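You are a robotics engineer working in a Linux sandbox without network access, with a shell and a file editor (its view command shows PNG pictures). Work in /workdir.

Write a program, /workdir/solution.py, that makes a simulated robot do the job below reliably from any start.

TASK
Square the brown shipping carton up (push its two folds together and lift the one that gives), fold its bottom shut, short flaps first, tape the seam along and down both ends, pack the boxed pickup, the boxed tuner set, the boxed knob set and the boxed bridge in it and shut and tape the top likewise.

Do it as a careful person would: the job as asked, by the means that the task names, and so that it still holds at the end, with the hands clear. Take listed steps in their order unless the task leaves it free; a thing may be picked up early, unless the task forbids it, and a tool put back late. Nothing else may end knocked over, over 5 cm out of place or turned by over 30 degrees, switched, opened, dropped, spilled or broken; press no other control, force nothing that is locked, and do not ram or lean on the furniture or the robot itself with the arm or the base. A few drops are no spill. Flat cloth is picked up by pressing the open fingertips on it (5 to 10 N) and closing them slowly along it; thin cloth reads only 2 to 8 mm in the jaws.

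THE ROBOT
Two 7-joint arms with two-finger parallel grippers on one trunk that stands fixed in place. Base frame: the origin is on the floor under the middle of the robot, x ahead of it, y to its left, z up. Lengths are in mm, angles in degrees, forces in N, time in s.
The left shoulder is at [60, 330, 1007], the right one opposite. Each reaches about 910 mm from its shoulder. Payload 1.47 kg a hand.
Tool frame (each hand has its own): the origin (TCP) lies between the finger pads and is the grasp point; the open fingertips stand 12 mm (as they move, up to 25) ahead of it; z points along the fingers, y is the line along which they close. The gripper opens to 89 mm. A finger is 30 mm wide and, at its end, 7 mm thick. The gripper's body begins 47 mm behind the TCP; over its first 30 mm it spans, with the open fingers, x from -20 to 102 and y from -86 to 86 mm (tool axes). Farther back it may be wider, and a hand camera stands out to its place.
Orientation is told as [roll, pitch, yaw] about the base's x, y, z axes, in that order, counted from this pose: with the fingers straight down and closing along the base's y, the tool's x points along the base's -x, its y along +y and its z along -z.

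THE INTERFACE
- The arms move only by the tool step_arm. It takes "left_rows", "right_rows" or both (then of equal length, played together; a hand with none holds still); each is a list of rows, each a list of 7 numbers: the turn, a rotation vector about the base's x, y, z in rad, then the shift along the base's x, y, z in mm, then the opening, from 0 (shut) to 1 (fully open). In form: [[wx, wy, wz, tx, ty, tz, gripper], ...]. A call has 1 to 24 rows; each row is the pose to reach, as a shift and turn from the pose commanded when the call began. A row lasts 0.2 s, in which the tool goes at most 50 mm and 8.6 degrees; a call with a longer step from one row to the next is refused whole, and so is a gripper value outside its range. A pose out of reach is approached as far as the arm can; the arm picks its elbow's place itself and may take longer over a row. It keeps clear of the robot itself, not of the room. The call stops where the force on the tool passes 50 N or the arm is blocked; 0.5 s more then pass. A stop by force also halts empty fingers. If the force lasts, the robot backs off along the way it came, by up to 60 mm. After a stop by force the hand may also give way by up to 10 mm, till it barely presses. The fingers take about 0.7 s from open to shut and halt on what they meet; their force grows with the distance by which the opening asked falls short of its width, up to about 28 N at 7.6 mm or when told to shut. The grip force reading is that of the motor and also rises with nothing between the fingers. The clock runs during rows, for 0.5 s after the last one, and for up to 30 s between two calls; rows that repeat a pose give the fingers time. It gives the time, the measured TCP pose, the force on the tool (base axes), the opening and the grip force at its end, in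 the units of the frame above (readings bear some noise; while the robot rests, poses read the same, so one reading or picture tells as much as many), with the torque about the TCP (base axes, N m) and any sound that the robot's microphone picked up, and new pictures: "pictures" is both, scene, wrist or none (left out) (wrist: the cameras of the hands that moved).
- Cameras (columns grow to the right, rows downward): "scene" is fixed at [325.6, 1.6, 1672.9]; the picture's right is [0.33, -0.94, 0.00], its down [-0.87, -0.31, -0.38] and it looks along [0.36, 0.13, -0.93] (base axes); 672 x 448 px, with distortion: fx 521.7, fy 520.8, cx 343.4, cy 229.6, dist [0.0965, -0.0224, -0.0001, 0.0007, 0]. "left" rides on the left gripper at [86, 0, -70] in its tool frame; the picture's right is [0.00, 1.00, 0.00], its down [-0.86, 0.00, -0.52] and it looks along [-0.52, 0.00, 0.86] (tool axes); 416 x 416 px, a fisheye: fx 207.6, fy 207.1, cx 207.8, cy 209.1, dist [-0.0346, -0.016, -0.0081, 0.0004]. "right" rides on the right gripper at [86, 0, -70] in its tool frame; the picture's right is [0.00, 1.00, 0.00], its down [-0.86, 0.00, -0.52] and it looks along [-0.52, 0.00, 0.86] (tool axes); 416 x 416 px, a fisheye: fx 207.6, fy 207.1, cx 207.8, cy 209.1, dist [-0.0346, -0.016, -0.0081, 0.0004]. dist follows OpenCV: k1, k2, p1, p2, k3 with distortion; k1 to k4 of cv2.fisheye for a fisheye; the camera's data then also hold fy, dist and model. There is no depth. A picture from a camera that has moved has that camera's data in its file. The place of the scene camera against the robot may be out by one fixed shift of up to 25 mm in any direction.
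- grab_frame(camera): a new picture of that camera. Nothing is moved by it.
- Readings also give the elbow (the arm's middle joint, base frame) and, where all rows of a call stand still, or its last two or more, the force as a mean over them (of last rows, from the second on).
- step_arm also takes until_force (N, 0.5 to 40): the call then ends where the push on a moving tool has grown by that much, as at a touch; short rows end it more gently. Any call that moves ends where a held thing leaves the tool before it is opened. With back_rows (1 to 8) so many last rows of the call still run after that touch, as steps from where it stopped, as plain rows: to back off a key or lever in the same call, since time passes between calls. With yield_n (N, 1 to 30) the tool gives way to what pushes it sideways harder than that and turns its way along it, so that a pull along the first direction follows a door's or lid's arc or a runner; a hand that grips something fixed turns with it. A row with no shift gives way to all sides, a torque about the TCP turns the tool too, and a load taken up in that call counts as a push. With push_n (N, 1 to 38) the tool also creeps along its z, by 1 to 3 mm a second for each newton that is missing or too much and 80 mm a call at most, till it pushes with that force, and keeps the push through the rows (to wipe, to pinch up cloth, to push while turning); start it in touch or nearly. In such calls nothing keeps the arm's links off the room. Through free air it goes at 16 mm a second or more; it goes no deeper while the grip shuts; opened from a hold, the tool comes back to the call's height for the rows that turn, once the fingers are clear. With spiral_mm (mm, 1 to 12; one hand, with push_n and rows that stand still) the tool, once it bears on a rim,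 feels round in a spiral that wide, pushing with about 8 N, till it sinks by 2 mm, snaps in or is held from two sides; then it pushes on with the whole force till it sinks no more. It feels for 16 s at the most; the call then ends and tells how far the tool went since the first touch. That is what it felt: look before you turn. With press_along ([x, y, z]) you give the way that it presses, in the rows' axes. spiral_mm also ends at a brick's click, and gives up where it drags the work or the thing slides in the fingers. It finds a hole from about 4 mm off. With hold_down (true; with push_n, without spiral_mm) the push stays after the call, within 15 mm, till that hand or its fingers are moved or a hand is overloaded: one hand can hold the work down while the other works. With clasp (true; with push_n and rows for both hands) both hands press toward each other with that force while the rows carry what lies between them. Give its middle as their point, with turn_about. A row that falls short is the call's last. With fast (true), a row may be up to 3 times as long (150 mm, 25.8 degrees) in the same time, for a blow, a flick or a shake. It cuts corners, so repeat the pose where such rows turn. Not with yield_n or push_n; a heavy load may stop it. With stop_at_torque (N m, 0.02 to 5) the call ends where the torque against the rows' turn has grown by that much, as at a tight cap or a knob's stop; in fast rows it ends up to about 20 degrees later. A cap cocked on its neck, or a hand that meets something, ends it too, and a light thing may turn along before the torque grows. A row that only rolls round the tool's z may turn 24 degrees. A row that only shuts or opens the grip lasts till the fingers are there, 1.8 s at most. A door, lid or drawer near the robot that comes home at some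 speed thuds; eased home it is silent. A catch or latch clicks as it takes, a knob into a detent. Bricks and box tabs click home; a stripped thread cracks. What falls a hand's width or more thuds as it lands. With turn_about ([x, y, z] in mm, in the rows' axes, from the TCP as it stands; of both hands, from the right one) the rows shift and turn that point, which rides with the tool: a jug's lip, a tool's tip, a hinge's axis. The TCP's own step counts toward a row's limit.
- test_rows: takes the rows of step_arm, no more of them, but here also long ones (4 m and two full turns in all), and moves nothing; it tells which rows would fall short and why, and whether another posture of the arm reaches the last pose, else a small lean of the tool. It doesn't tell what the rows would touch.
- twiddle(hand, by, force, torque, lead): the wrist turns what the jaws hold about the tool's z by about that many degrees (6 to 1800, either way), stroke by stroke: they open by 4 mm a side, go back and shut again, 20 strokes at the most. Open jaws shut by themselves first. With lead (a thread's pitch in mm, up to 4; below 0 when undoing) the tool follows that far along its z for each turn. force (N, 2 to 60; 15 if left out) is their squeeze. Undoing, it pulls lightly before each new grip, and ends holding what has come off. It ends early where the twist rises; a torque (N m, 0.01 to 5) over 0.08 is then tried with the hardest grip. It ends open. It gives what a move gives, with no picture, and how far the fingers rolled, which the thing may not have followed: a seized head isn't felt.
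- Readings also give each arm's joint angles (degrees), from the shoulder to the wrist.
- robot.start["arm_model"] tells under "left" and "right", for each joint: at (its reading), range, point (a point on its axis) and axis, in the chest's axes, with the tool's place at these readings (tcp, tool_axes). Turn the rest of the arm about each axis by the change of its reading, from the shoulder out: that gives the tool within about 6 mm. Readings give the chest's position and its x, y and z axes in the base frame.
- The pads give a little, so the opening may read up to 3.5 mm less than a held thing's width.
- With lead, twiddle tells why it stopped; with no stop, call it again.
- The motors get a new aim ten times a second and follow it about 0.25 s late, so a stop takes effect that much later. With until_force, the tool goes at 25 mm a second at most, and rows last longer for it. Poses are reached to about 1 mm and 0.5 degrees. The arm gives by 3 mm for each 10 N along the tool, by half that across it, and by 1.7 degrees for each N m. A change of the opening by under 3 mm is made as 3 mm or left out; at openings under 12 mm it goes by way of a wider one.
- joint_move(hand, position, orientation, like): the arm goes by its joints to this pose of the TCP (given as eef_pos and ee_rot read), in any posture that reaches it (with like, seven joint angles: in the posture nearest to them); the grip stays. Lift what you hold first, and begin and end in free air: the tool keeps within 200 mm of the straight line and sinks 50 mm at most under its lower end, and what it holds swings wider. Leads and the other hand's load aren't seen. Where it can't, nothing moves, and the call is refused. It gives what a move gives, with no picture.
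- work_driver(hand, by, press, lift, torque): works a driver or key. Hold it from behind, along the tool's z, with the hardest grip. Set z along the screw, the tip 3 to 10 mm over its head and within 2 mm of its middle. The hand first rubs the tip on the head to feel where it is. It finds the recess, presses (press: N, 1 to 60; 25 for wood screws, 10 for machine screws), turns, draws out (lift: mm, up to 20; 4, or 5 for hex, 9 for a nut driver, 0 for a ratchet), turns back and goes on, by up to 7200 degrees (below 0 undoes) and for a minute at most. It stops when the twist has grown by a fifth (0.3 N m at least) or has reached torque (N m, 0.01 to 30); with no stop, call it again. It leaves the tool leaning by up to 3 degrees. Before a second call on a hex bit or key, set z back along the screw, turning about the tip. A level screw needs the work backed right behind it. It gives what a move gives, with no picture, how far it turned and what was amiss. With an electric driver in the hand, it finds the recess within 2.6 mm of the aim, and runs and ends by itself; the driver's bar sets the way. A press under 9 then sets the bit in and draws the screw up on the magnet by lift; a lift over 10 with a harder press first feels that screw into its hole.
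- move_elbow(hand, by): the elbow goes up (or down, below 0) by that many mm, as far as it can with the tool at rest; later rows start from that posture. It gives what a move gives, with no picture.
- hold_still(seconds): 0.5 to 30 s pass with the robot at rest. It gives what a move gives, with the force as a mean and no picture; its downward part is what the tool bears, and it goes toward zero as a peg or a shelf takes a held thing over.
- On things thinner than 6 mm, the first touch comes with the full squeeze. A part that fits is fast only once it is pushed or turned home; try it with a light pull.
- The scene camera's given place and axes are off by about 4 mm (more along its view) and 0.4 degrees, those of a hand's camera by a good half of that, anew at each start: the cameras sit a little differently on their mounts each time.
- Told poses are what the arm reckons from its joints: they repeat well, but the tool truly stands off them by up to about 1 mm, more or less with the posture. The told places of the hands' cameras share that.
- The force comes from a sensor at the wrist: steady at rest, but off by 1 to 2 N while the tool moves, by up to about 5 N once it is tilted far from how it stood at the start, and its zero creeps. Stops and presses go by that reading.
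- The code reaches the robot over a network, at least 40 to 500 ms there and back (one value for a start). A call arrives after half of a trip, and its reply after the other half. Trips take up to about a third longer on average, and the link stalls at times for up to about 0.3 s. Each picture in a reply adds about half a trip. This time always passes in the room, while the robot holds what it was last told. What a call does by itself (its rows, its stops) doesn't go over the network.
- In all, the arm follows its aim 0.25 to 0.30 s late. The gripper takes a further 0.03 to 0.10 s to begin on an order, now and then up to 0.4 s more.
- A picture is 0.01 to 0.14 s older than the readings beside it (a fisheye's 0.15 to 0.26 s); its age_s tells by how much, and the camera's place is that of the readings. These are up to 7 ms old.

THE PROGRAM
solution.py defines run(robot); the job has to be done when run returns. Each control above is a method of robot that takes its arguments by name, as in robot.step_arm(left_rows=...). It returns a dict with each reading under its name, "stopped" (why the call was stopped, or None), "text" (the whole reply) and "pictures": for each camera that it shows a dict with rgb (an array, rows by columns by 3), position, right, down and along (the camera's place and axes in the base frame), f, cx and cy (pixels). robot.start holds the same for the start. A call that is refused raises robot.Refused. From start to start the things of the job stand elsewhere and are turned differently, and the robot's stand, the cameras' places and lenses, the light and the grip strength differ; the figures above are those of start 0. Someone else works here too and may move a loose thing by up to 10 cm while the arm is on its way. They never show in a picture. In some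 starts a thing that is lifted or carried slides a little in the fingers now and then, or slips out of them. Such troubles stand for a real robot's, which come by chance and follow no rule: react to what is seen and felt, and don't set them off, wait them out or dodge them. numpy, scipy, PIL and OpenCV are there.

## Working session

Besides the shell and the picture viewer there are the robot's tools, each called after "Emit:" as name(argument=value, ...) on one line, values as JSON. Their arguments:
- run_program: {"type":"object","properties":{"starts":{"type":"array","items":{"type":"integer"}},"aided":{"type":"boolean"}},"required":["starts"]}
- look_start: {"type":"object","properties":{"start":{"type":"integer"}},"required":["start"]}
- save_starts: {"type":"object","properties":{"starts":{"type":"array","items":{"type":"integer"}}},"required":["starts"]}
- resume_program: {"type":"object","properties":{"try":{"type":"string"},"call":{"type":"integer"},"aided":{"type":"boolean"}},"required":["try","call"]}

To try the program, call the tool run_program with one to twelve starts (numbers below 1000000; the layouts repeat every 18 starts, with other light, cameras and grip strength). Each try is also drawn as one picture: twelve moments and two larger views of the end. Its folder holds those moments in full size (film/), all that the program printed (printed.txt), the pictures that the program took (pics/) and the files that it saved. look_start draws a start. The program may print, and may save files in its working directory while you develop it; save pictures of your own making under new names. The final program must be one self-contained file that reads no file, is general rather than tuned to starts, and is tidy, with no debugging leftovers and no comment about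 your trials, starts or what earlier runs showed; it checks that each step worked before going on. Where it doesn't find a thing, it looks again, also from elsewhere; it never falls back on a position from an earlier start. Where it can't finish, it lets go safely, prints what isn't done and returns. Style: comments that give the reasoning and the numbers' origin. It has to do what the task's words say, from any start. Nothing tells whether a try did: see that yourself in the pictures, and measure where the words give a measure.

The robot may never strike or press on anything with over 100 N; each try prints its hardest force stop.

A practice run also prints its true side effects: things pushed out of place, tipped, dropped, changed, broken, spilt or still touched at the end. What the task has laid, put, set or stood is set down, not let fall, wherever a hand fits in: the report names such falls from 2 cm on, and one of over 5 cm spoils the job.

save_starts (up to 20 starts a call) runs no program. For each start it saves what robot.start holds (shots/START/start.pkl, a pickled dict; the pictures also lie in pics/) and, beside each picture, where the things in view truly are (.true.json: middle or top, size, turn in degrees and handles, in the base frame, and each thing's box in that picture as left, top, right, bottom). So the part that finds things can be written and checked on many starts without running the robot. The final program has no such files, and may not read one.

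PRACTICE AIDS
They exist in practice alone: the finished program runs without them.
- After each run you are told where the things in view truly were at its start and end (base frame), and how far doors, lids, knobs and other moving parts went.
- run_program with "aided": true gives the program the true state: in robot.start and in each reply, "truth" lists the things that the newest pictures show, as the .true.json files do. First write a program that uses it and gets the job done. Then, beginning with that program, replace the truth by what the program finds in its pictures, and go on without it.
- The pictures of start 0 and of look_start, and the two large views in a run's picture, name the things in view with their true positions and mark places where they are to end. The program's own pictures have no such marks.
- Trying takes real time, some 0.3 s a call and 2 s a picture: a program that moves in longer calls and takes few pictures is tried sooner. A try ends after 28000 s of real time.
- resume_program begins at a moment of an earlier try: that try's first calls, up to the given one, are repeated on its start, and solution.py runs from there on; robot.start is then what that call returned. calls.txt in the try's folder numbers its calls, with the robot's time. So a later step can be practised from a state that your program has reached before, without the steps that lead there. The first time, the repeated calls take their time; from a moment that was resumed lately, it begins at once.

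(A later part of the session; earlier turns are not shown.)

View /workdir/tmp/m.png

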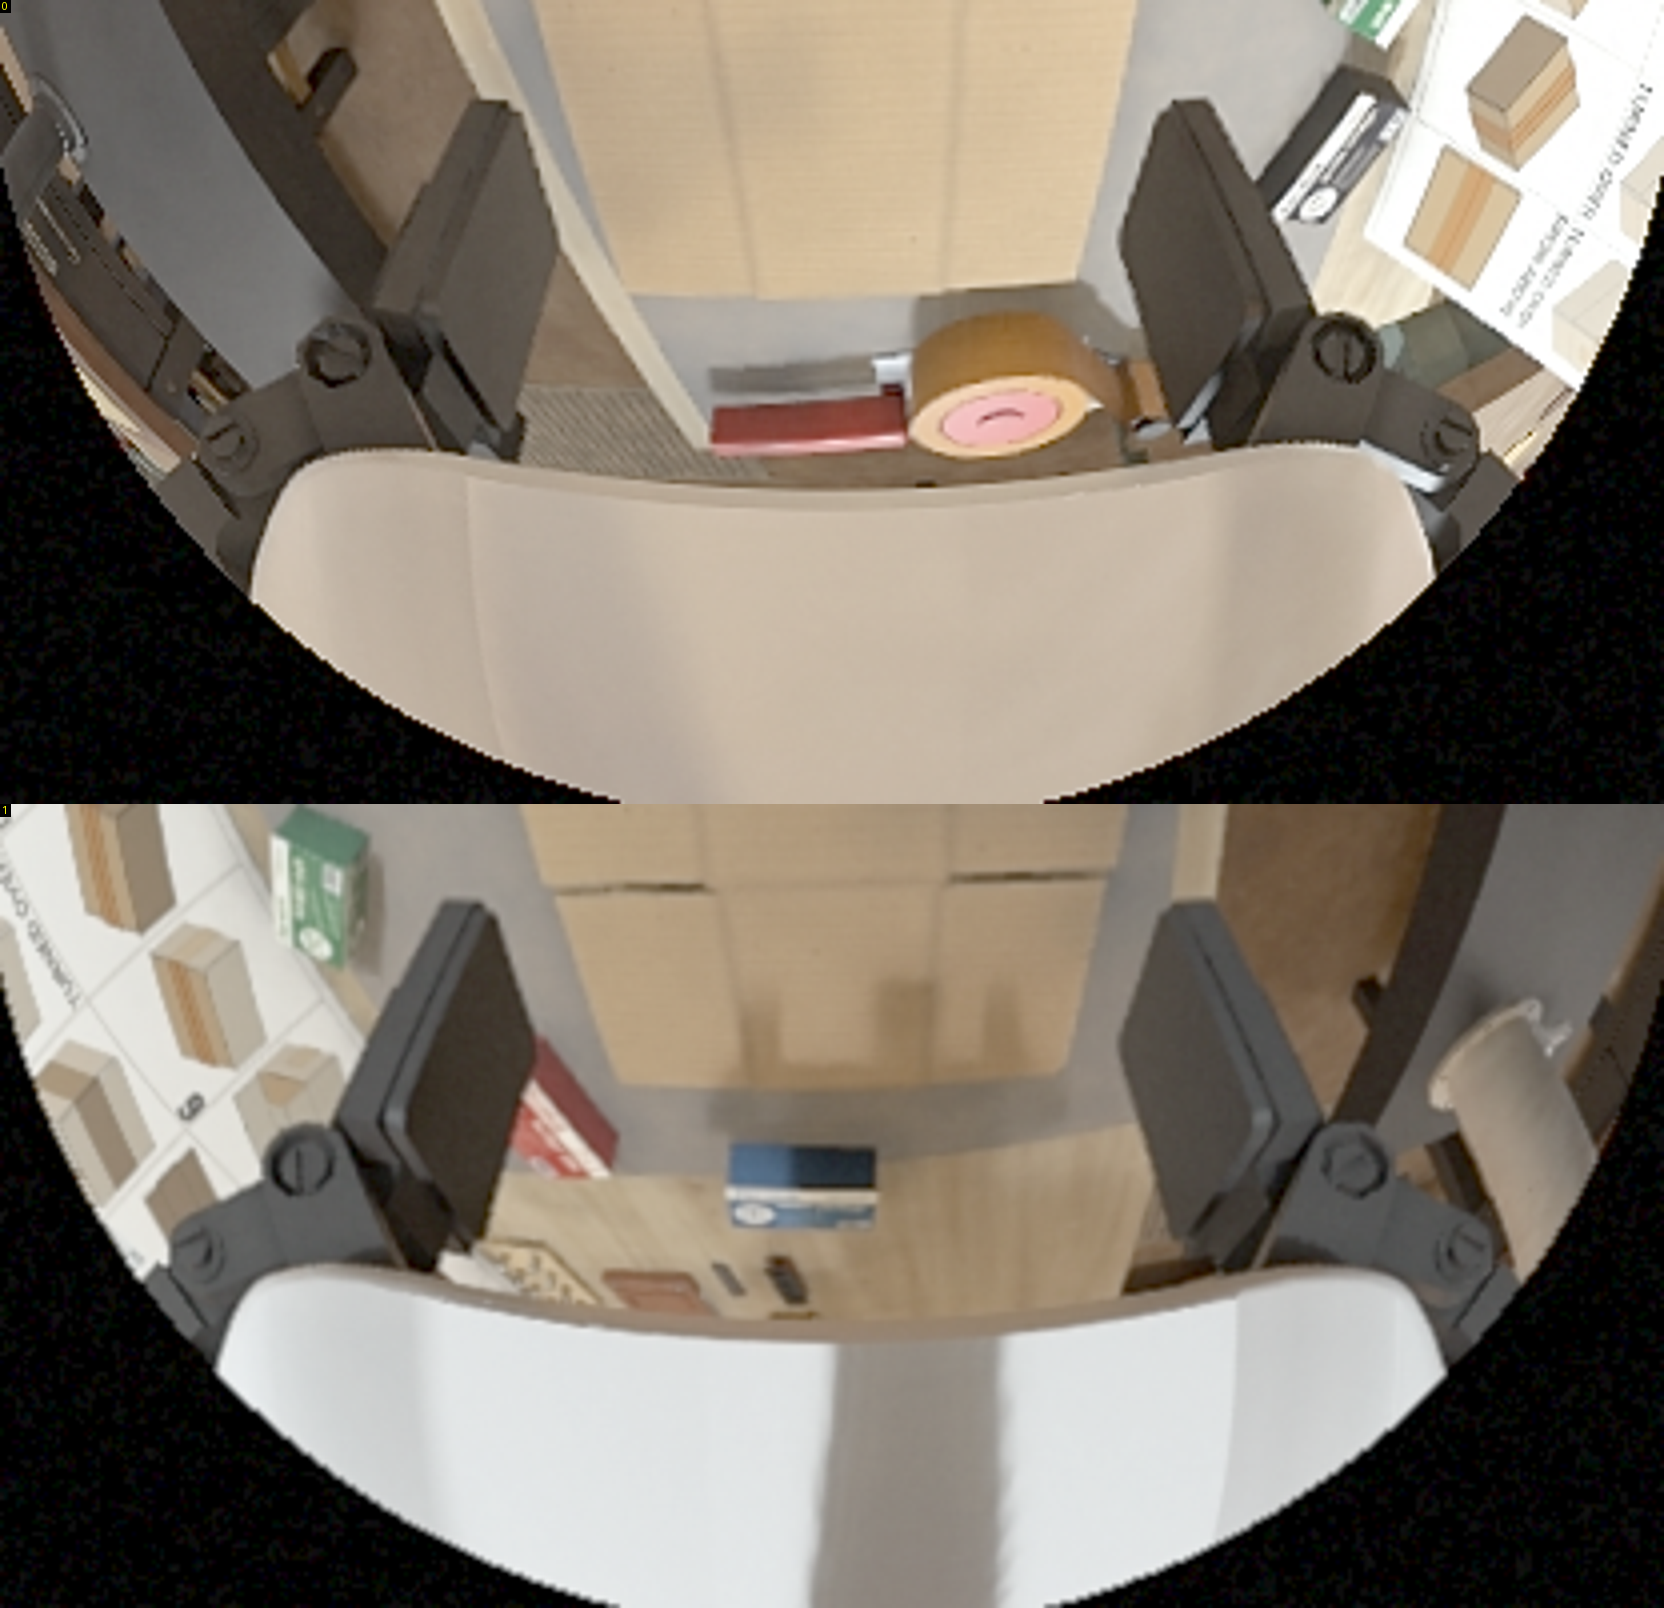

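```bash
cd /workdir && ls && wc -l src/* && cat src/p0_head.py
```

```text
__pycache__
cam.py
dry.py
dry2.sh
ev.py
ik.py
kin.py
last.sh
lay.py
mk.sh
mka.sh
montage.py
pics
plan.py
py
reach.py
runs
shots
solution.py
src
start0
tab.py
tmp
views.py
    17 src/e1.py
    18 src/e2.py
    15 src/e3.py
    20 src/e4.py
    24 src/e5.py
    15 src/e6.py
    10 src/e7.py
    19 src/e8.py
    29 src/f1.py
    26 src/f2.py
    21 src/f3.py
    39 src/f4.py
    39 src/f5.py
    20 src/f6.py
    14 src/f7.py
    16 src/g1.py
    21 src/g2.py
    21 src/g3.py
    10 src/g4.py
    22 src/g5.py
    17 src/g6.py
    15 src/g7.py
    34 src/g8.py
    20 src/h1.py
    31 src/i1.py
    19 src/i2.py
   357 src/p0_head.py
    99 src/p1_truth.py
   144 src/p1a_fit.py
    45 src/p1b_find.py
   190 src/p2_plan.py
   488 src/p3_steps.py
   191 src/p4_run.py
   136 src/xlib.py
  2202 total
"""Set up a shipping carton, tape its bottom, pack four boxes and tape its top.

Lengths are in mm, angles in degrees and forces in N, all in the base frame.
A carton's own axes are e (along the seam, away from the robot) and u (across
it, to the left). Sizes of the carton, the gun, the boxes and the hand were
measured on the things themselves; where they stand is always taken from
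pictures.
"""
import itertools
import math
import re
from collections import namedtuple

import cv2
import numpy as np
from scipy import ndimage, optimize
from scipy.spatial.transform import Rotation

X, Y, Z = np.eye(3)
HANDS = {'left': 1, 'right': -1}        # the side of the robot that each is on
TABLE = 740.0

# The carton. Flaps hinge on the middle of the 3.5 mm board.
BOARD = 3.5
HALF_LONG, HALF_WIDE, HALF_HIGH = 108.75, 78.25, 50.5   # outside of the walls
LONG_HINGE, LONG_RISE, LONG_FLAP = 76.5, 51.0, 75.0
SHORT_HINGE, SHORT_RISE, SHORT_FLAP = 107.0, 47.0, 77.0
LID = LONG_RISE + BOARD / 2             # middle of the walls to a shut end
ON_FLAPS = TABLE + LONG_RISE + LONG_FLAP    # height of that middle, bottom up
UPRIGHT = TABLE + LID                       # and standing on the taped bottom
FLOOR = TABLE + 7.5                         # two layers of flaps
FLAT_DEEP, FLAT_WIDE = 126.0, 180.0         # half sizes when it lies flat

# The boxes in the order of packing: size, and the end of the carton they go to.
# Two stacks of equal height (64 mm) leave the most room under the short flaps.
BOXES = {'pickup': ((90, 52, 36), -1), 'tuner set': ((100, 50, 34), 1),
         'knob set': ((75, 45, 30), 1), 'bridge': ((88, 48, 28), -1)}

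# The gun, in the axes of the hand that holds it (x to its tip, y to the
# roller's side, z across it), from the grip just behind the roll.
GUN_HALF = 29.0
ROLLER, ROLLER_RADIUS = np.array([183.5, 33.5, 0.0]), 12.0
ROLL, ROLL_RADIUS = np.array([78.0, -26.0, 0.0]), 55.0
HANDLE_END, HANDLE_HALF = -112.0, 12.0


class Trouble(Exception):
    """A step didn't work; the message says what was seen or felt."""


# ------------------------------------------------------------------ geometry

def sin(degrees):
    return math.sin(math.radians(degrees))


def cos(degrees):
    return math.cos(math.radians(degrees))


def wrap(degrees, period=360):
    return (degrees + period / 2) % period - period / 2


def bearing(v):
    return math.degrees(math.atan2(v[1], v[0]))


def norm(v):
    return float(np.linalg.norm(v))


def unit(v):
    return np.asarray(v, float) / norm(v)


def turn(axis, degrees):
    return Rotation.from_rotvec(unit(axis) * math.radians(degrees)).as_matrix()


def rotation_vector(R):
    return Rotation.from_matrix(R).as_rotvec()


def axes(z, x):
    """The orientation with this z axis and its x as near to `x` as can be."""
    z = unit(z)
    x = unit(x - z * (x @ z))
    return np.column_stack([x, np.cross(z, x), z])


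class Place:
    """Where a thing stands on the table: its middle and its turn about z."""

    def __init__(self, x, y, z, yaw):
        self.c, self.yaw = np.array([x, y, z], float), float(yaw)
        self.e = np.array([cos(yaw), sin(yaw), 0.0])
        self.u = np.cross(Z, self.e)
        self.R = np.column_stack([self.e, self.u, Z])

    def __repr__(self):
        return '(%.0f, %.0f) turned %.0f' % (*self.c[:2], self.yaw)

    def at(self, e=0.0, u=0.0, z=0.0):
        return self.c + self.R @ (e, u, z)

    def raised(self, z):
        return Place(*self.c[:2], z, self.yaw)

    def towards(self, other, share):
        return Place(*(self.c + share * (other.c - self.c)), self.yaw + share * (other.yaw - self.yaw))

    def off(self, other):
        """About how far its corners lie from those at the other place."""
        return norm((self.c - other.c)[:2]) + abs(wrap(self.yaw - other.yaw, 180))

    def gap(self, points, *half):
        """Least distance of the points from a block here (below 0: inside)."""
        over = np.abs((points - self.c) @ self.R)[:, :len(half)] - half
        outside = np.linalg.norm(np.maximum(over, 0), axis=1)
        return float((outside + np.minimum(over.max(axis=1), 0)).min())


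# ------------------------------------------------------------------ the hand

Pose = namedtuple('Pose', 'p R grip', defaults=[None])     # grip None: as it is
JAWS = 89.0
PAD = 15.0      # half the width of a finger


def tip_length(grip):
    """The fingertips swing forward as the jaws close."""
    return float(np.interp(grip, [0, 0.35, 0.7, 1], [25, 24.5, 21.5, 12]))


def leaning(camera_side, lean=0.0, up=Z):
    """Fingers against `up`, the wrist leaning over to the camera's side."""
    side = unit(camera_side)
    return axes(-cos(lean) * up - sin(lean) * side, side)


def tips(point, R, grip, edge=0.0):
    """The fingers' ends at `point`; `edge` picks a place across their width."""
    return Pose(point - R @ (edge, 0, tip_length(grip)), R, grip)


def touching(point, normal, R, grip):
    """The foremost edge of the fingers on the plane through `point`."""
    ahead = PAD * abs(normal @ R[:, 0]) + (JAWS / 2 * grip + 7) * abs(normal @ R[:, 1])
    return tips(point + ahead * normal, R, grip)


def shifted(pose, by, grip=None):
    return Pose(pose.p + by, pose.R, pose.grip if grip is None else grip)


def hand_outline(pose):
    """Points on the outside of the hand and the wrist."""
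    w = pose.grip * JAWS
    rings = [(15, w / 2 + 7, tip_length(pose.grip)), (15, w / 2 + 13, -15), (8, 52 + 0.42 * w, -50),
             (30, 54, -50), (34, 54, -105), (37, 54, -160), (42, 42, -205), (48, 48, -250)]
    points = [(i * x, j * y, z) for x, y, z in rings for i in (-1, 0, 1) for j in (-1, 0, 1)]
    camera = itertools.product((75, 110), (-13, 13), (-63, -97))
    plug = itertools.product((-58,), (-15, 15), (-80, -118))
    return pose.p + np.array([*points, *camera, *plug]) @ pose.R.T


def from_shoulder(hand, point):
    return point - (60, 330 * HANDS[hand], 1007)


def stretch(hand, pose):
    """Distance from the shoulder to the wrist; the straight arm makes 649.

    The wrist lies 247 behind the TCP and 76 to the side, which the arm turns
    to the shoulder (both from the arm's model).
    """
    z = pose.R[:, 2]
    v = from_shoulder(hand, pose.p - 247 * z)
    return math.hypot(v @ z, norm(np.cross(v, z)) - 76)


def within_reach(hand, pose):
    """The pose, drawn towards the shoulder as far as the reach needs."""
    home = -unit(from_shoulder(hand, pose.p) * (1, 1, 0))
    while stretch(hand, pose) > 632:
        pose = shifted(pose, 5 * home)
    return pose


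def posture(hand, pose):
    """The joint angles that give a pose with the elbow straight up.

    From the arm's model: upper arm and forearm are 297.7 and 351.2 long and
    cranked by 10.2 and 12.7 degrees. The side to which the wrist's offset points
    depends on the forearm's direction, so a few rounds are needed.
    """
    side, x, z = HANDS[hand], pose.R[:, 0], pose.R[:, 2]
    flange = from_shoulder(hand, pose.p - 247 * z)
    forearm = unit(flange) - 0.7 * Z
    for _ in range(4):
        offset = unit(forearm - z * (forearm @ z))
        wrist = flange - 76 * offset
        reach, out = min(max(norm(wrist), 60), 648), unit(wrist * (1, 1, 0))
        at_shoulder, at_wrist = (math.degrees(math.acos((a * a + reach ** 2 - b * b) / (2 * a * reach)))
                                 for a, b in ((297.7, 351.2), (351.2, 297.7)))
        shoulder = bearing((wrist[2], wrist @ out)) - at_shoulder - 10.2
        elbow = at_shoulder + at_wrist + 22.9
        forearm = sin(shoulder + elbow) * out + cos(shoulder + elbow) * Z
    across = np.array([-out[1], out[0], 0])
    under = cos(shoulder + elbow) * out - sin(shoulder + elbow) * Z
    return [-side * bearing(out), shoulder, 0, elbow, -side * bearing((z @ under, z @ across)),
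            math.degrees(math.acos(np.clip(forearm @ z, -1, 1))), side * bearing((x @ offset, pose.R[:, 1] @ offset))]


def strain(hand, pose):
    """Degrees by which a pose comes near the joints' limits or the wrist's singularity."""
    _, shoulder, _, elbow, roll, bend, spin = posture(hand, pose)
    return sum(max(0, over) for over in (-50 - shoulder, elbow - 168, abs(roll) - 155, 16 - bend, abs(spin) - 160,
                                         (stretch(hand, pose) - 610) / 2))


def twist(hand, pose):
    """The camera's side seen from the shoulder: the last joint's angle (limit 175)."""
    return wrap(bearing(pose.R[:, 0]) - bearing(from_shoulder(hand, pose.p)))


class Arms:
    """Turns lists of poses into rows, and keeps track of what was commanded."""

    def __init__(self, robot):
        self.robot, self.now = robot, robot.start
        self.heard = ''
        self.holding = dict.fromkeys(HANDS)
        self.sent = {h: Pose(*self.pose(h)[:2], min(1.0, self.width(h) / JAWS)) for h in HANDS}
        self.aim = dict(self.sent)      # differs from `sent` only after a stop

    def pose(self, hand):
        turned = Rotation.from_euler('xyz', self.now[hand + '_ee_rot'], degrees=True).as_matrix()
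        return Pose(np.array(self.now[hand + '_eef_pos'], float), turned @ np.diag([-1.0, 1.0, -1.0]))

    def force(self, hand):
        return np.array(self.now[hand + '_ft_force'], float)

    def width(self, hand):
        return self.now[hand + '_grip_width']

    def _rows(self, ways, mm, degrees):
        """Even steps along the ways; both hands reach each of their poses together."""
        last = {h: self.sent[h] for h in ways}
        rows = []
        for i in range(max(map(len, ways.values()))):
            goal = {h: way[min(i, len(way) - 1)] for h, way in ways.items()}
            goal = {h: Pose(g.p, g.R, last[h].grip if g.grip is None else g.grip) for h, g in goal.items()}
            spin = {h: rotation_vector(goal[h].R @ last[h].R.T) for h in ways}
            count = max(1, *(math.ceil(max(norm(goal[h].p - last[h].p) / mm,
                                           math.degrees(norm(spin[h])) / degrees)) for h in ways))
            for share in np.arange(1, count + 1) / count:
                rows.append({h: Pose(last[h].p + share * (goal[h].p - last[h].p),
                                     Rotation.from_rotvec(share * spin[h]).as_matrix() @ last[h].R,
                                     goal[h].grip) for h in ways})
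            last = goal
        return rows

    def _send(self, rows, until):
        args = {h + '_rows': [[*map(float, rotation_vector(row[h].R @ self.sent[h].R.T)),
                               *map(float, row[h].p - self.sent[h].p), float(row[h].grip)]
                              for row in rows] for h in rows[0]}
        if until:
            args['until_force'] = until
        before = {h: self.pose(h) for h in HANDS}
        self.now = self.robot.step_arm(**args)
        self.heard += ' '.join(re.findall(r'heard:.*', self.now['text']))
        stopped = self.now['stopped']
        row = re.search(r'row (\d+)', stopped or '')
        done = min(int(row.group(1)), len(rows)) if row else len(rows)
        for h, pose in rows[done - 1].items():
            self.sent[h] = self.aim[h] = pose
        if stopped:
            # A stop sets the command of both hands to where they then were.
            for h in HANDS:
                there = self.pose(h) if h in rows[0] else before[h]
                self.sent[h] = Pose(there.p, there.R, self.sent[h].grip)
                if h in rows[0]:
                    self.aim[h] = self.sent[h]
        return stopped, done

    def move(self, mm=40, degrees=8, until=None, **ways):
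        """Move the named hands through their poses, `mm` and `degrees` a row.

        With `until`, a push of that many N ends the move; tells if it did.
        """
        ways = {h: [way] if isinstance(way, Pose) else way for h, way in ways.items()}
        self.heard = ''
        rows = self._rows(ways, mm, degrees)
        while rows:
            stopped, done = self._send(rows[:24], until)
            if stopped:
                self._restore([h for h in HANDS if h not in ways])
                if until and 'as was asked' in stopped:
                    return True
                if 'left the tool' not in stopped:
                    raise Trouble(stopped)
                # That stop also comes when an empty hand just ends a push.
                for h in ways:
                    if self.holding[h] and h + ' hand' in stopped:
                        raise Trouble('the %s left the %s hand' % (self.holding[h], h))
                rows = self._rows({h: [row[h] for row in rows[done - 1:]] for h in ways}, max(mm, 10), degrees)
            else:
                self._check_reached(ways)
                rows = rows[done:]
        return False

    def _restore(self, hands):
        """Give a hand that was bearing on something its push back after a stop."""
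        for h in hands:
            if norm(self.aim[h].p - self.sent[h].p) > 1.5:
                self._send(self._rows({h: [self.aim[h]]}, 10, 4), None)

    def _check_reached(self, hands):
        for h in hands:
            pose = self.pose(h)
            # The arm gives by 0.6 mm for each N at the most.
            if norm(pose.p - self.sent[h].p) > 5 + 0.9 * norm(self.force(h)):
                self.sent[h] = self.aim[h] = Pose(pose.p, pose.R, self.sent[h].grip)
                raise Trouble('the %s hand fell short of its pose' % h)

    def both(self, way, **options):
        """Move both hands alike; `way` gives the poses for side 1 (left) or -1."""
        return self.move(**{h: way(side) for h, side in HANDS.items()}, **options)

    def grip(self, hand, grip):
        self.move(**{hand: shifted(self.aim[hand], 0, grip)})

    def swing(self, hand, goal):
        """The way to `goal` within reach, turning the wrist round the side that its joint allows."""
        start, way = self.aim[hand], []
        turned = twist(hand, goal) - twist(hand, start)
        count = math.ceil(max(abs(turned) / 31, norm(goal.p - start.p) / 155))
        for share in np.arange(1, count) / max(count, 1):
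            p = start.p + share * (goal.p - start.p)
            heading = twist(hand, start) + share * turned + bearing(from_shoulder(hand, p))
            z = start.R[:, 2] + share * (goal.R[:, 2] - start.R[:, 2])
            way.append(within_reach(hand, Pose(p, axes(z, turn(Z, heading) @ X), goal.grip)))
        return way + [goal]

    def elbow_up(self, hand):
        """Undo the drift of the posture, which rows alone let grow, at the pose held."""
        pose = self.aim[hand]
        if np.abs(np.subtract(self.now[hand + '_joint angles'], posture(hand, pose))).max() > 25:
            self.joint_move(hand, pose)

    def joint_move(self, hand, pose):
        angles = Rotation.from_matrix(pose.R @ np.diag([-1.0, 1.0, -1.0])).as_euler('xyz', degrees=True)
        self.now = self.robot.joint_move(hand=hand, position=pose.p.tolist(), orientation=angles.tolist(),
                                         like=[float(a) for a in posture(hand, pose)])
        self.sent[hand] = self.aim[hand] = Pose(*self.pose(hand)[:2], self.sent[hand].grip)
```

```bash
cd /workdir && cat src/p1a_fit.py src/p1b_find.py src/p1_truth.py
```

```text
# ------------------------------------------------------------------ pictures

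class View:
    """A picture from a hand's fisheye camera; what the hands hide in it reads NaN."""

    def __init__(self, picture, hand, poses, cast=0.0):
        self.at = np.array(picture['position'], float)
        self.R = np.column_stack([picture[axis] for axis in ('right', 'down', 'along')])
        self.focal = np.array([picture['f'], picture['fy']])
        self.middle = np.array([picture['cx'], picture['cy']])
        self.dist = [*picture['dist'][::-1], 1.0]
        # Brightness, warmth and greenness. As logarithms, light and shade change only the first.
        red, green, blue = np.log(np.asarray(picture['rgb'], np.float32) + 10).transpose(2, 0, 1)
        self.colours = np.dstack([(red + green + blue) / 3, red - blue, green - (red + blue) / 2]) - np.float32(cast)
        self.layers = {}
        free = cv2.circle(np.zeros(red.shape, np.uint8), tuple(map(int, self.middle)), len(red) // 2, 1, -1)
        for h, pose in poses.items():
            for part in hand_parts(pose) if h == hand else [hand_outline(pose)]:
                cv2.fillConvexPoly(free, cv2.convexHull(self.pixels(part).astype(np.int32)), 0)
        self.hidden = cv2.erode(free, np.ones((7, 7), np.uint8)) == 0

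    def pixels(self, points):
        local = (points - self.at) @ self.R
        off_axis = np.hypot(local[..., 0], local[..., 1]) + 1e-9
        angle = np.minimum(np.arctan2(off_axis, local[..., 2]), 1.45)     # the lens's formula turns back beyond
        return local[..., :2] * (angle * np.polyval(self.dist, angle ** 2) / off_axis)[..., None] * self.focal + self.middle

    def read(self, pixels, blur=0.7):
        if blur not in self.layers:
            self.layers[blur] = cv2.GaussianBlur(self.colours, (0, 0), blur)
            self.layers[blur][self.hidden] = np.nan
        table = np.ascontiguousarray(pixels, np.float32).reshape(len(pixels), -1, 2)
        colours = cv2.remap(self.layers[blur], table, None, cv2.INTER_LINEAR, borderValue=(np.nan,) * 3)
        return colours.reshape(*pixels.shape[:-1], 3)

    def colour(self, points):
        return self.read(self.pixels(points))

    def contrast(self, strokes, step):
        """How clear an edge lies under each stroke (three points in a line), from 0 to 1.

        The picture is blurred to about `step` mm. Differences are averaged along a
        stroke with their sign, so that an edge counts and clutter cancels.
        """
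        size = step * self.focal[0] / norm(strokes.reshape(-1, 3).mean(axis=0) - self.at)
        blur = 3.0 if size > 5 else 1.5 if size > 2.2 else 0.7
        pixels = self.pixels(strokes)
        along = pixels[..., 2:, :] - pixels[..., :1, :]
        across = along[..., ::-1] * (1, -1) * (blur + 0.6) / (np.linalg.norm(along, axis=-1, keepdims=True) + 1e-6)
        change = (self.read(pixels + across, blur) - self.read(pixels - across, blur)).mean(axis=-2)
        strength = np.linalg.norm(change * (1, 1.5, 2.5), axis=-1)
        return strength / (strength + 0.3)

    def sees(self, strokes, panels=()):
        """Which strokes are in the picture and not behind a panel (a corner and two sides)."""
        points = strokes[:, 1]
        seen = np.isfinite(self.colour(strokes)).all(axis=(1, 2))
        for corner, a, b in panels:
            start, way = (np.linalg.solve(np.column_stack([a, b, unit(np.cross(a, b))]), v.T)
                          for v in ((points - corner), (self.at - points)))
            share = -start[2] / (way[2] + 1e-9)
            hit = start[:2] + share * way[:2]
            seen &= ~((np.abs(start[2]) > 2.5) & (share > 0) & (share < 1) & (np.abs(hit - 0.5) < 0.49).all(axis=0))
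        return seen


def hand_parts(pose):
    """Points on the parts of a hand that its own camera sees."""
    w = pose.grip * JAWS / 2
    blocks = [((-30, -56, -100), (30, 56, -48))]
    for side in (1, -1):
        blocks += [((-15, side * w, -20), (15, side * (w + 11), tip_length(pose.grip))),
                   ((-10, side * w, -60), (10, side * (38 + w), -22))]
    return [pose.p + np.array(list(itertools.product(*np.linspace(*block, 5).T))) @ pose.R.T for block in blocks]


def line(a, b, length=18):
    """Strokes along a straight edge."""
    count = max(1, round(norm(np.subtract(b, a)) / length))
    return np.linspace(a, b, 6 * count + 1)[1::2].reshape(count, 3, 3)


def circle(middle, radius, count=16):
    """Strokes round a circle in the x-y plane."""
    angles = np.linspace(0, 2 * math.pi, 3 * count, endpoint=False)
    return (middle + radius * np.column_stack([np.cos(angles), np.sin(angles), 0 * angles])).reshape(count, 3, 3)


def borders(panels, length=18):
    return np.vstack([line(*ends, length) for corner, a, b in panels
                      for ends in ((corner, corner + a), (corner, corner + b),
                                   (corner + a, corner + a + b), (corner + b, corner + a + b))])


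def faces(size):
    """The panels of a block round the origin."""
    sides = np.diag(np.array(size, float))
    return [(-sides.sum(axis=0) / 2 + far * sides[k], sides[k - 1], sides[k - 2]) for k in range(3) for far in (0, 1)]


def carried(strokes, frame, changes):
    """Strokes given in a frame (origin, axes), for each of several shifts and turns in its own axes."""
    turns = frame[1] @ Rotation.from_rotvec(np.radians(changes[:, 3:6])).as_matrix()
    moved = (strokes.reshape(-1, 3) @ turns.transpose(0, 2, 1)).reshape(-1, *strokes.shape)
    return moved + (frame[0] + changes[:, :3] @ frame[1].T)[:, None, None]


def fit(views, strokes, frame, reach, panels=(), step=4.0):
    """The frame near `frame` in which the model's strokes lie best on edges, and how well (0 to 1).

    `reach` bounds the three shifts and the three turns. All of it is searched in
    steps of `step` mm; then the steps are halved round the best few, down to 0.3 mm.
    """
    origin, R = frame[:2]
    placed = [(origin + R @ corner, R @ a, R @ b) for corner, a, b in panels]
    seen = [(view, strokes[view.sees(origin + strokes @ R.T, placed)]) for view in views]
    seen = [(view, own) for view, own in seen if len(own)]
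    count = sum(len(own) for _, own in seen)
    if count < 6:
        return Pose(origin, R), 0.0
    arm = np.sqrt((strokes ** 2).sum(axis=2).mean())
    steps = step * np.repeat([1, math.degrees(1 / arm)], 3) * (np.array(reach) > 0)
    changes = np.array(list(itertools.product(*(s * np.arange(-round(r / s), round(r / s) + 1) if r else [0]
                                                for r, s in zip(reach, steps)))), float)
    neighbours = np.array(list(itertools.product(*((-1, 0, 1) if r else (0,) for r in reach))))
    while True:
        # A stroke that moves out of sight counts as much as one on no edge at all.
        scores = np.concatenate([sum(np.nan_to_num(view.contrast(carried(own, frame, part), step), nan=0.15).sum(axis=1)
                                     for view, own in seen) / count
                                 for part in np.array_split(changes, len(changes) // 1000 + 1)])
        best = changes[np.argsort(-scores)[:16 if step > 2 else 4]]
        if step < 0.45:
            turned = Rotation.from_rotvec(np.radians(best[0, 3:])).as_matrix()
            return Pose(origin + R @ best[0, :3], R @ turned), float(scores.max())
        step, steps = step / 2, steps / 2
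        changes = np.unique((best[:, None] + neighbours * steps).reshape(-1, 6).round(6), axis=0)


def fit_place(views, strokes, place, far, turned, panels=(), step=4.0):
    """As `fit`, for a thing that stands on the table."""
    pose, score = fit(views, strokes, (place.c, place.R), (far, far, 0, 0, 0, turned), panels, step)
    return Place(*pose.p, place.yaw + wrap(bearing(pose.R[:, 0]) - place.yaw)), score


# ------------------------------------------------------------------ what things look like

def flat_strokes():
    """The upper layer of the flat carton, its short panel towards +u: outline and slots.

    The long panel lies level, 12 mm up; the short one slopes down from it to 7.
    """
    def at(e, u):
        return e, u, float(np.interp(u, [30, FLAT_WIDE], [12, 7]))

    edges = [(at(-50, u), at(50, u)) for u in (-FLAT_WIDE, FLAT_WIDE)]
    for s in (1, -1):
        for reach, near, far in ((FLAT_DEEP, -176, 27), (FLAT_DEEP - 2, 32, 176)):
            corners = [at(s * 51, near), at(s * reach, near), at(s * reach, far), at(s * 51, far)]
            edges += zip(corners, corners[1:])
    return np.vstack([line(*edge) for edge in edges])


def gun_strokes():
    """The lying gun (u is the roll's side): rim of the roll, ring round its red hub, roller and handle."""
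    roll = ROLL * (1, -1, 0) + 24 * Z
    return np.vstack([circle(roll, ROLL_RADIUS - 0.5, 20), circle(roll, 36), circle(roll, 38),
                      circle(ROLLER * (1, -1, 0) + 27 * Z, ROLLER_RADIUS, 6),
                      *(line((HANDLE_END + 6, u, 8), (18, u, 8), 10) for u in (-HANDLE_HALF, HANDLE_HALF))])


FLAPS = {'far': X, 'near': -X, 'left': Y, 'right': -Y}      # the way out through each flap's wall


def flap_panel(name, angle, up=1):
    """A flap of the standing carton, bent in by `angle`; `up` is -1 for those underneath."""
    out = FLAPS[name]
    hinge, rise, long, half = ((SHORT_HINGE, SHORT_RISE, SHORT_FLAP, 72) if out[0]
                               else (LONG_HINGE, LONG_RISE, LONG_FLAP, 102))
    along = half * np.cross(Z, out)
    return hinge * out + up * rise * Z - along, 2 * along, long * (up * cos(angle) * Z - sin(angle) * out)


def carton_panels(place, angles):
    """Walls and flaps of the standing carton, with the upper flaps at these angles."""
    walls = faces(2 * np.array([HALF_LONG, HALF_WIDE, HALF_HIGH + 1]))[:4]
    under = [flap_panel(name, 0, -1) for name in FLAPS if place.c[2] > UPRIGHT + 1]
    return walls + under + [flap_panel(name, angle) for name, angle in angles.items()]


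# ---- dev only: eyes that use the truth, but take the pictures that real eyes would
import json
CN = 'brown shipping carton'


class Eyes:
    def __init__(self, robot, arms):
        self.robot, self.arms = robot, arms
        self.T = {}
        self.note(robot.start)
        self.ends = ('bottom', 'top')

    def note(self, o):
        tr = o.get('truth') or []
        if isinstance(tr, dict): tr = tr.get('things', [])
        for t in tr: self.T[t['name']] = t
        return tr

    def snap(self, tag, hands=HANDS, scene=False):
        for cam in list(hands) + ['scene'] * scene:
            o = self.robot.grab_frame(camera=cam); tr = self.note(o); c = o['pictures'][cam]
            self.n = getattr(self, 'n', 0) + 1
            open('views.jsonl', 'a').write(json.dumps(dict(tag=tag, cam=cam, position=list(map(float, c['position'])), truth=tr,
                now={k: v for k, v in self.arms.now.items() if k.startswith(('left_', 'right_', 'time'))})) + '\n')

    def angles(self):
        return ' '.join(f"{n[22:].replace(' flap','').replace('bottom','B').replace('top','T').replace(' wall','W').replace(' ','')}={t['now']:.0f}"
                        for n, t in sorted(self.T.items()) if n.startswith(CN) and 'now' in t and abs(t['now']) >= 1.5 and 'back wall' not in n and 'right wall' not in n)

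    def flat(self, tag=''):
        self.snap('flat' + tag)
        t = self.T[CN + ' back wall']; v = -unit(t['axis']); u = np.cross(Z, v); c = np.array(t['pivot']) + 180 * u
        m = 1 if v[0] > 0 else -1
        return Place(c[0], c[1], TABLE, bearing(m * v)), m

    def gun(self, prior=None, snap=True):
        if snap: self.snap('gun', ['right'])
        t = self.T['red tape gun']; yaw = t['yaw']
        return Place(*(np.array(t['centre']) + turn(Z, yaw) @ (-42, -17, 0))[:2], TABLE + GUN_HALF, yaw)

    def box(self, name, prior=None, hands=()):
        self.snap('box ' + name, hands)
        t = self.T['boxed ' + name]
        return Place(*t['centre'], t['yaw'])

    def bench(self):
        coil = self.T['wound copper coil']['centre']
        return Bench((coil[0] - 265, coil[1] - 175), max(765, coil[0] - 265 + 455, *(block_outline(self.box(n), *BOXES[n][0][:2])[:, 0].max() + 15 for n in BOXES)), self.gun(snap=False), {n: self.box(n) for n in BOXES})

    def carton(self, prior, tag='', hands=HANDS):
        self.snap('carton ' + tag, hands)
        r = self.T[CN]; yaw = wrap(r['yaw'], 180); P = Place(0, 0, 0, yaw)
        ins = np.array(self.T[CN + ' inside']['top']); rc = np.array(r['centre'])
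        c = rc + 76.5 * np.sign((ins - rc) @ P.u) * P.u
        W = [self.T[CN + ' ' + n + ' wall']['centre'] for n in ('left', 'right') if CN + ' ' + n + ' wall' in self.T]
        if len(W) == 2 and norm(np.mean(W, axis=0) - c) < 15: c = np.mean(W, axis=0)
        place = Place(c[0], c[1], prior.c[2], yaw); end = 'bottom' if prior.c[2] > 830 else 'top'
        F = {}
        for n in ('left', 'right', 'front', 'back'):
            t = self.T.get(f'{CN} {n} {end} flap')
            if t:
                d = (np.array(t['pivot']) - place.c) @ place.R
                F[('far' if d[0] > 0 else 'near') if abs(d[0]) > abs(d[1]) else ('left' if d[1] > 0 else 'right')] = t['now']
        print('  CARTON', tag, place, 'z', rc[2], 'tilt', r['tilt'], self.angles())
        return place, {k: F.get(k, 0) for k in ('near', 'far', 'left', 'right')}

    def held_box(self, hand, name):
        t = self.T['boxed ' + name]; p, R = self.arms.pose(hand)[:2]
        C = R.T @ (np.array(t['centre']) - p)
        print('  HELD', name, C.round(1), t['tilt'])
        return BOXES[name][0][0] / 2 - C[0]

    def remember_gun(self):
        self.snap('gun held 0', ['right'])

    def gun_seat(self):
        self.snap('gun held', ['right'])
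        t = self.T['red tape gun']; p, R = self.arms.pose('right')[:2]
        C = R.T @ (np.array(t['centre']) - p); H = R.T @ (np.array(t['handles'][0]) - p)
        d = math.degrees(math.atan2((C - H)[2], (C - H)[0])); Rg = turn(Y, -d); pg = C - Rg @ (42, C[1], 0)
        print('  SEAT', pg.round(1), round(d, 1))
        return Pose(pg, Rg)


_send = Arms._send
def _logged(self, rows, until):
    try:
        return _send(self, rows, until)
    finally:
        import sys
        f = sys._getframe(1)
        while f.f_code.co_name in ('move', 'both', 'grip', 'through', '_restore', '<lambda>'): f = f.f_back
        o = self.now; j = lambda v, n=0: ' '.join(f'{x:.{n}f}' for x in v)
        s = f"{o['time']:.1f} {f.f_code.co_name}:{f.f_lineno}"
        for h in rows[0]: s += f" |{h[0]} {j(o[h + '_eef_pos'])} F {j(o[h + '_ft_force'], 1)} w{o[h + '_grip_width']:.0f}/{o[h + '_grip_force']:.0f} q {j(o[h + '_joint angles'])}"
        open('moves.txt', 'a').write(s + ' ' + str(o.get('heard') or '') + ' ' + (o['stopped'] or '')[:75] + '\n')
Arms._send = _logged
```

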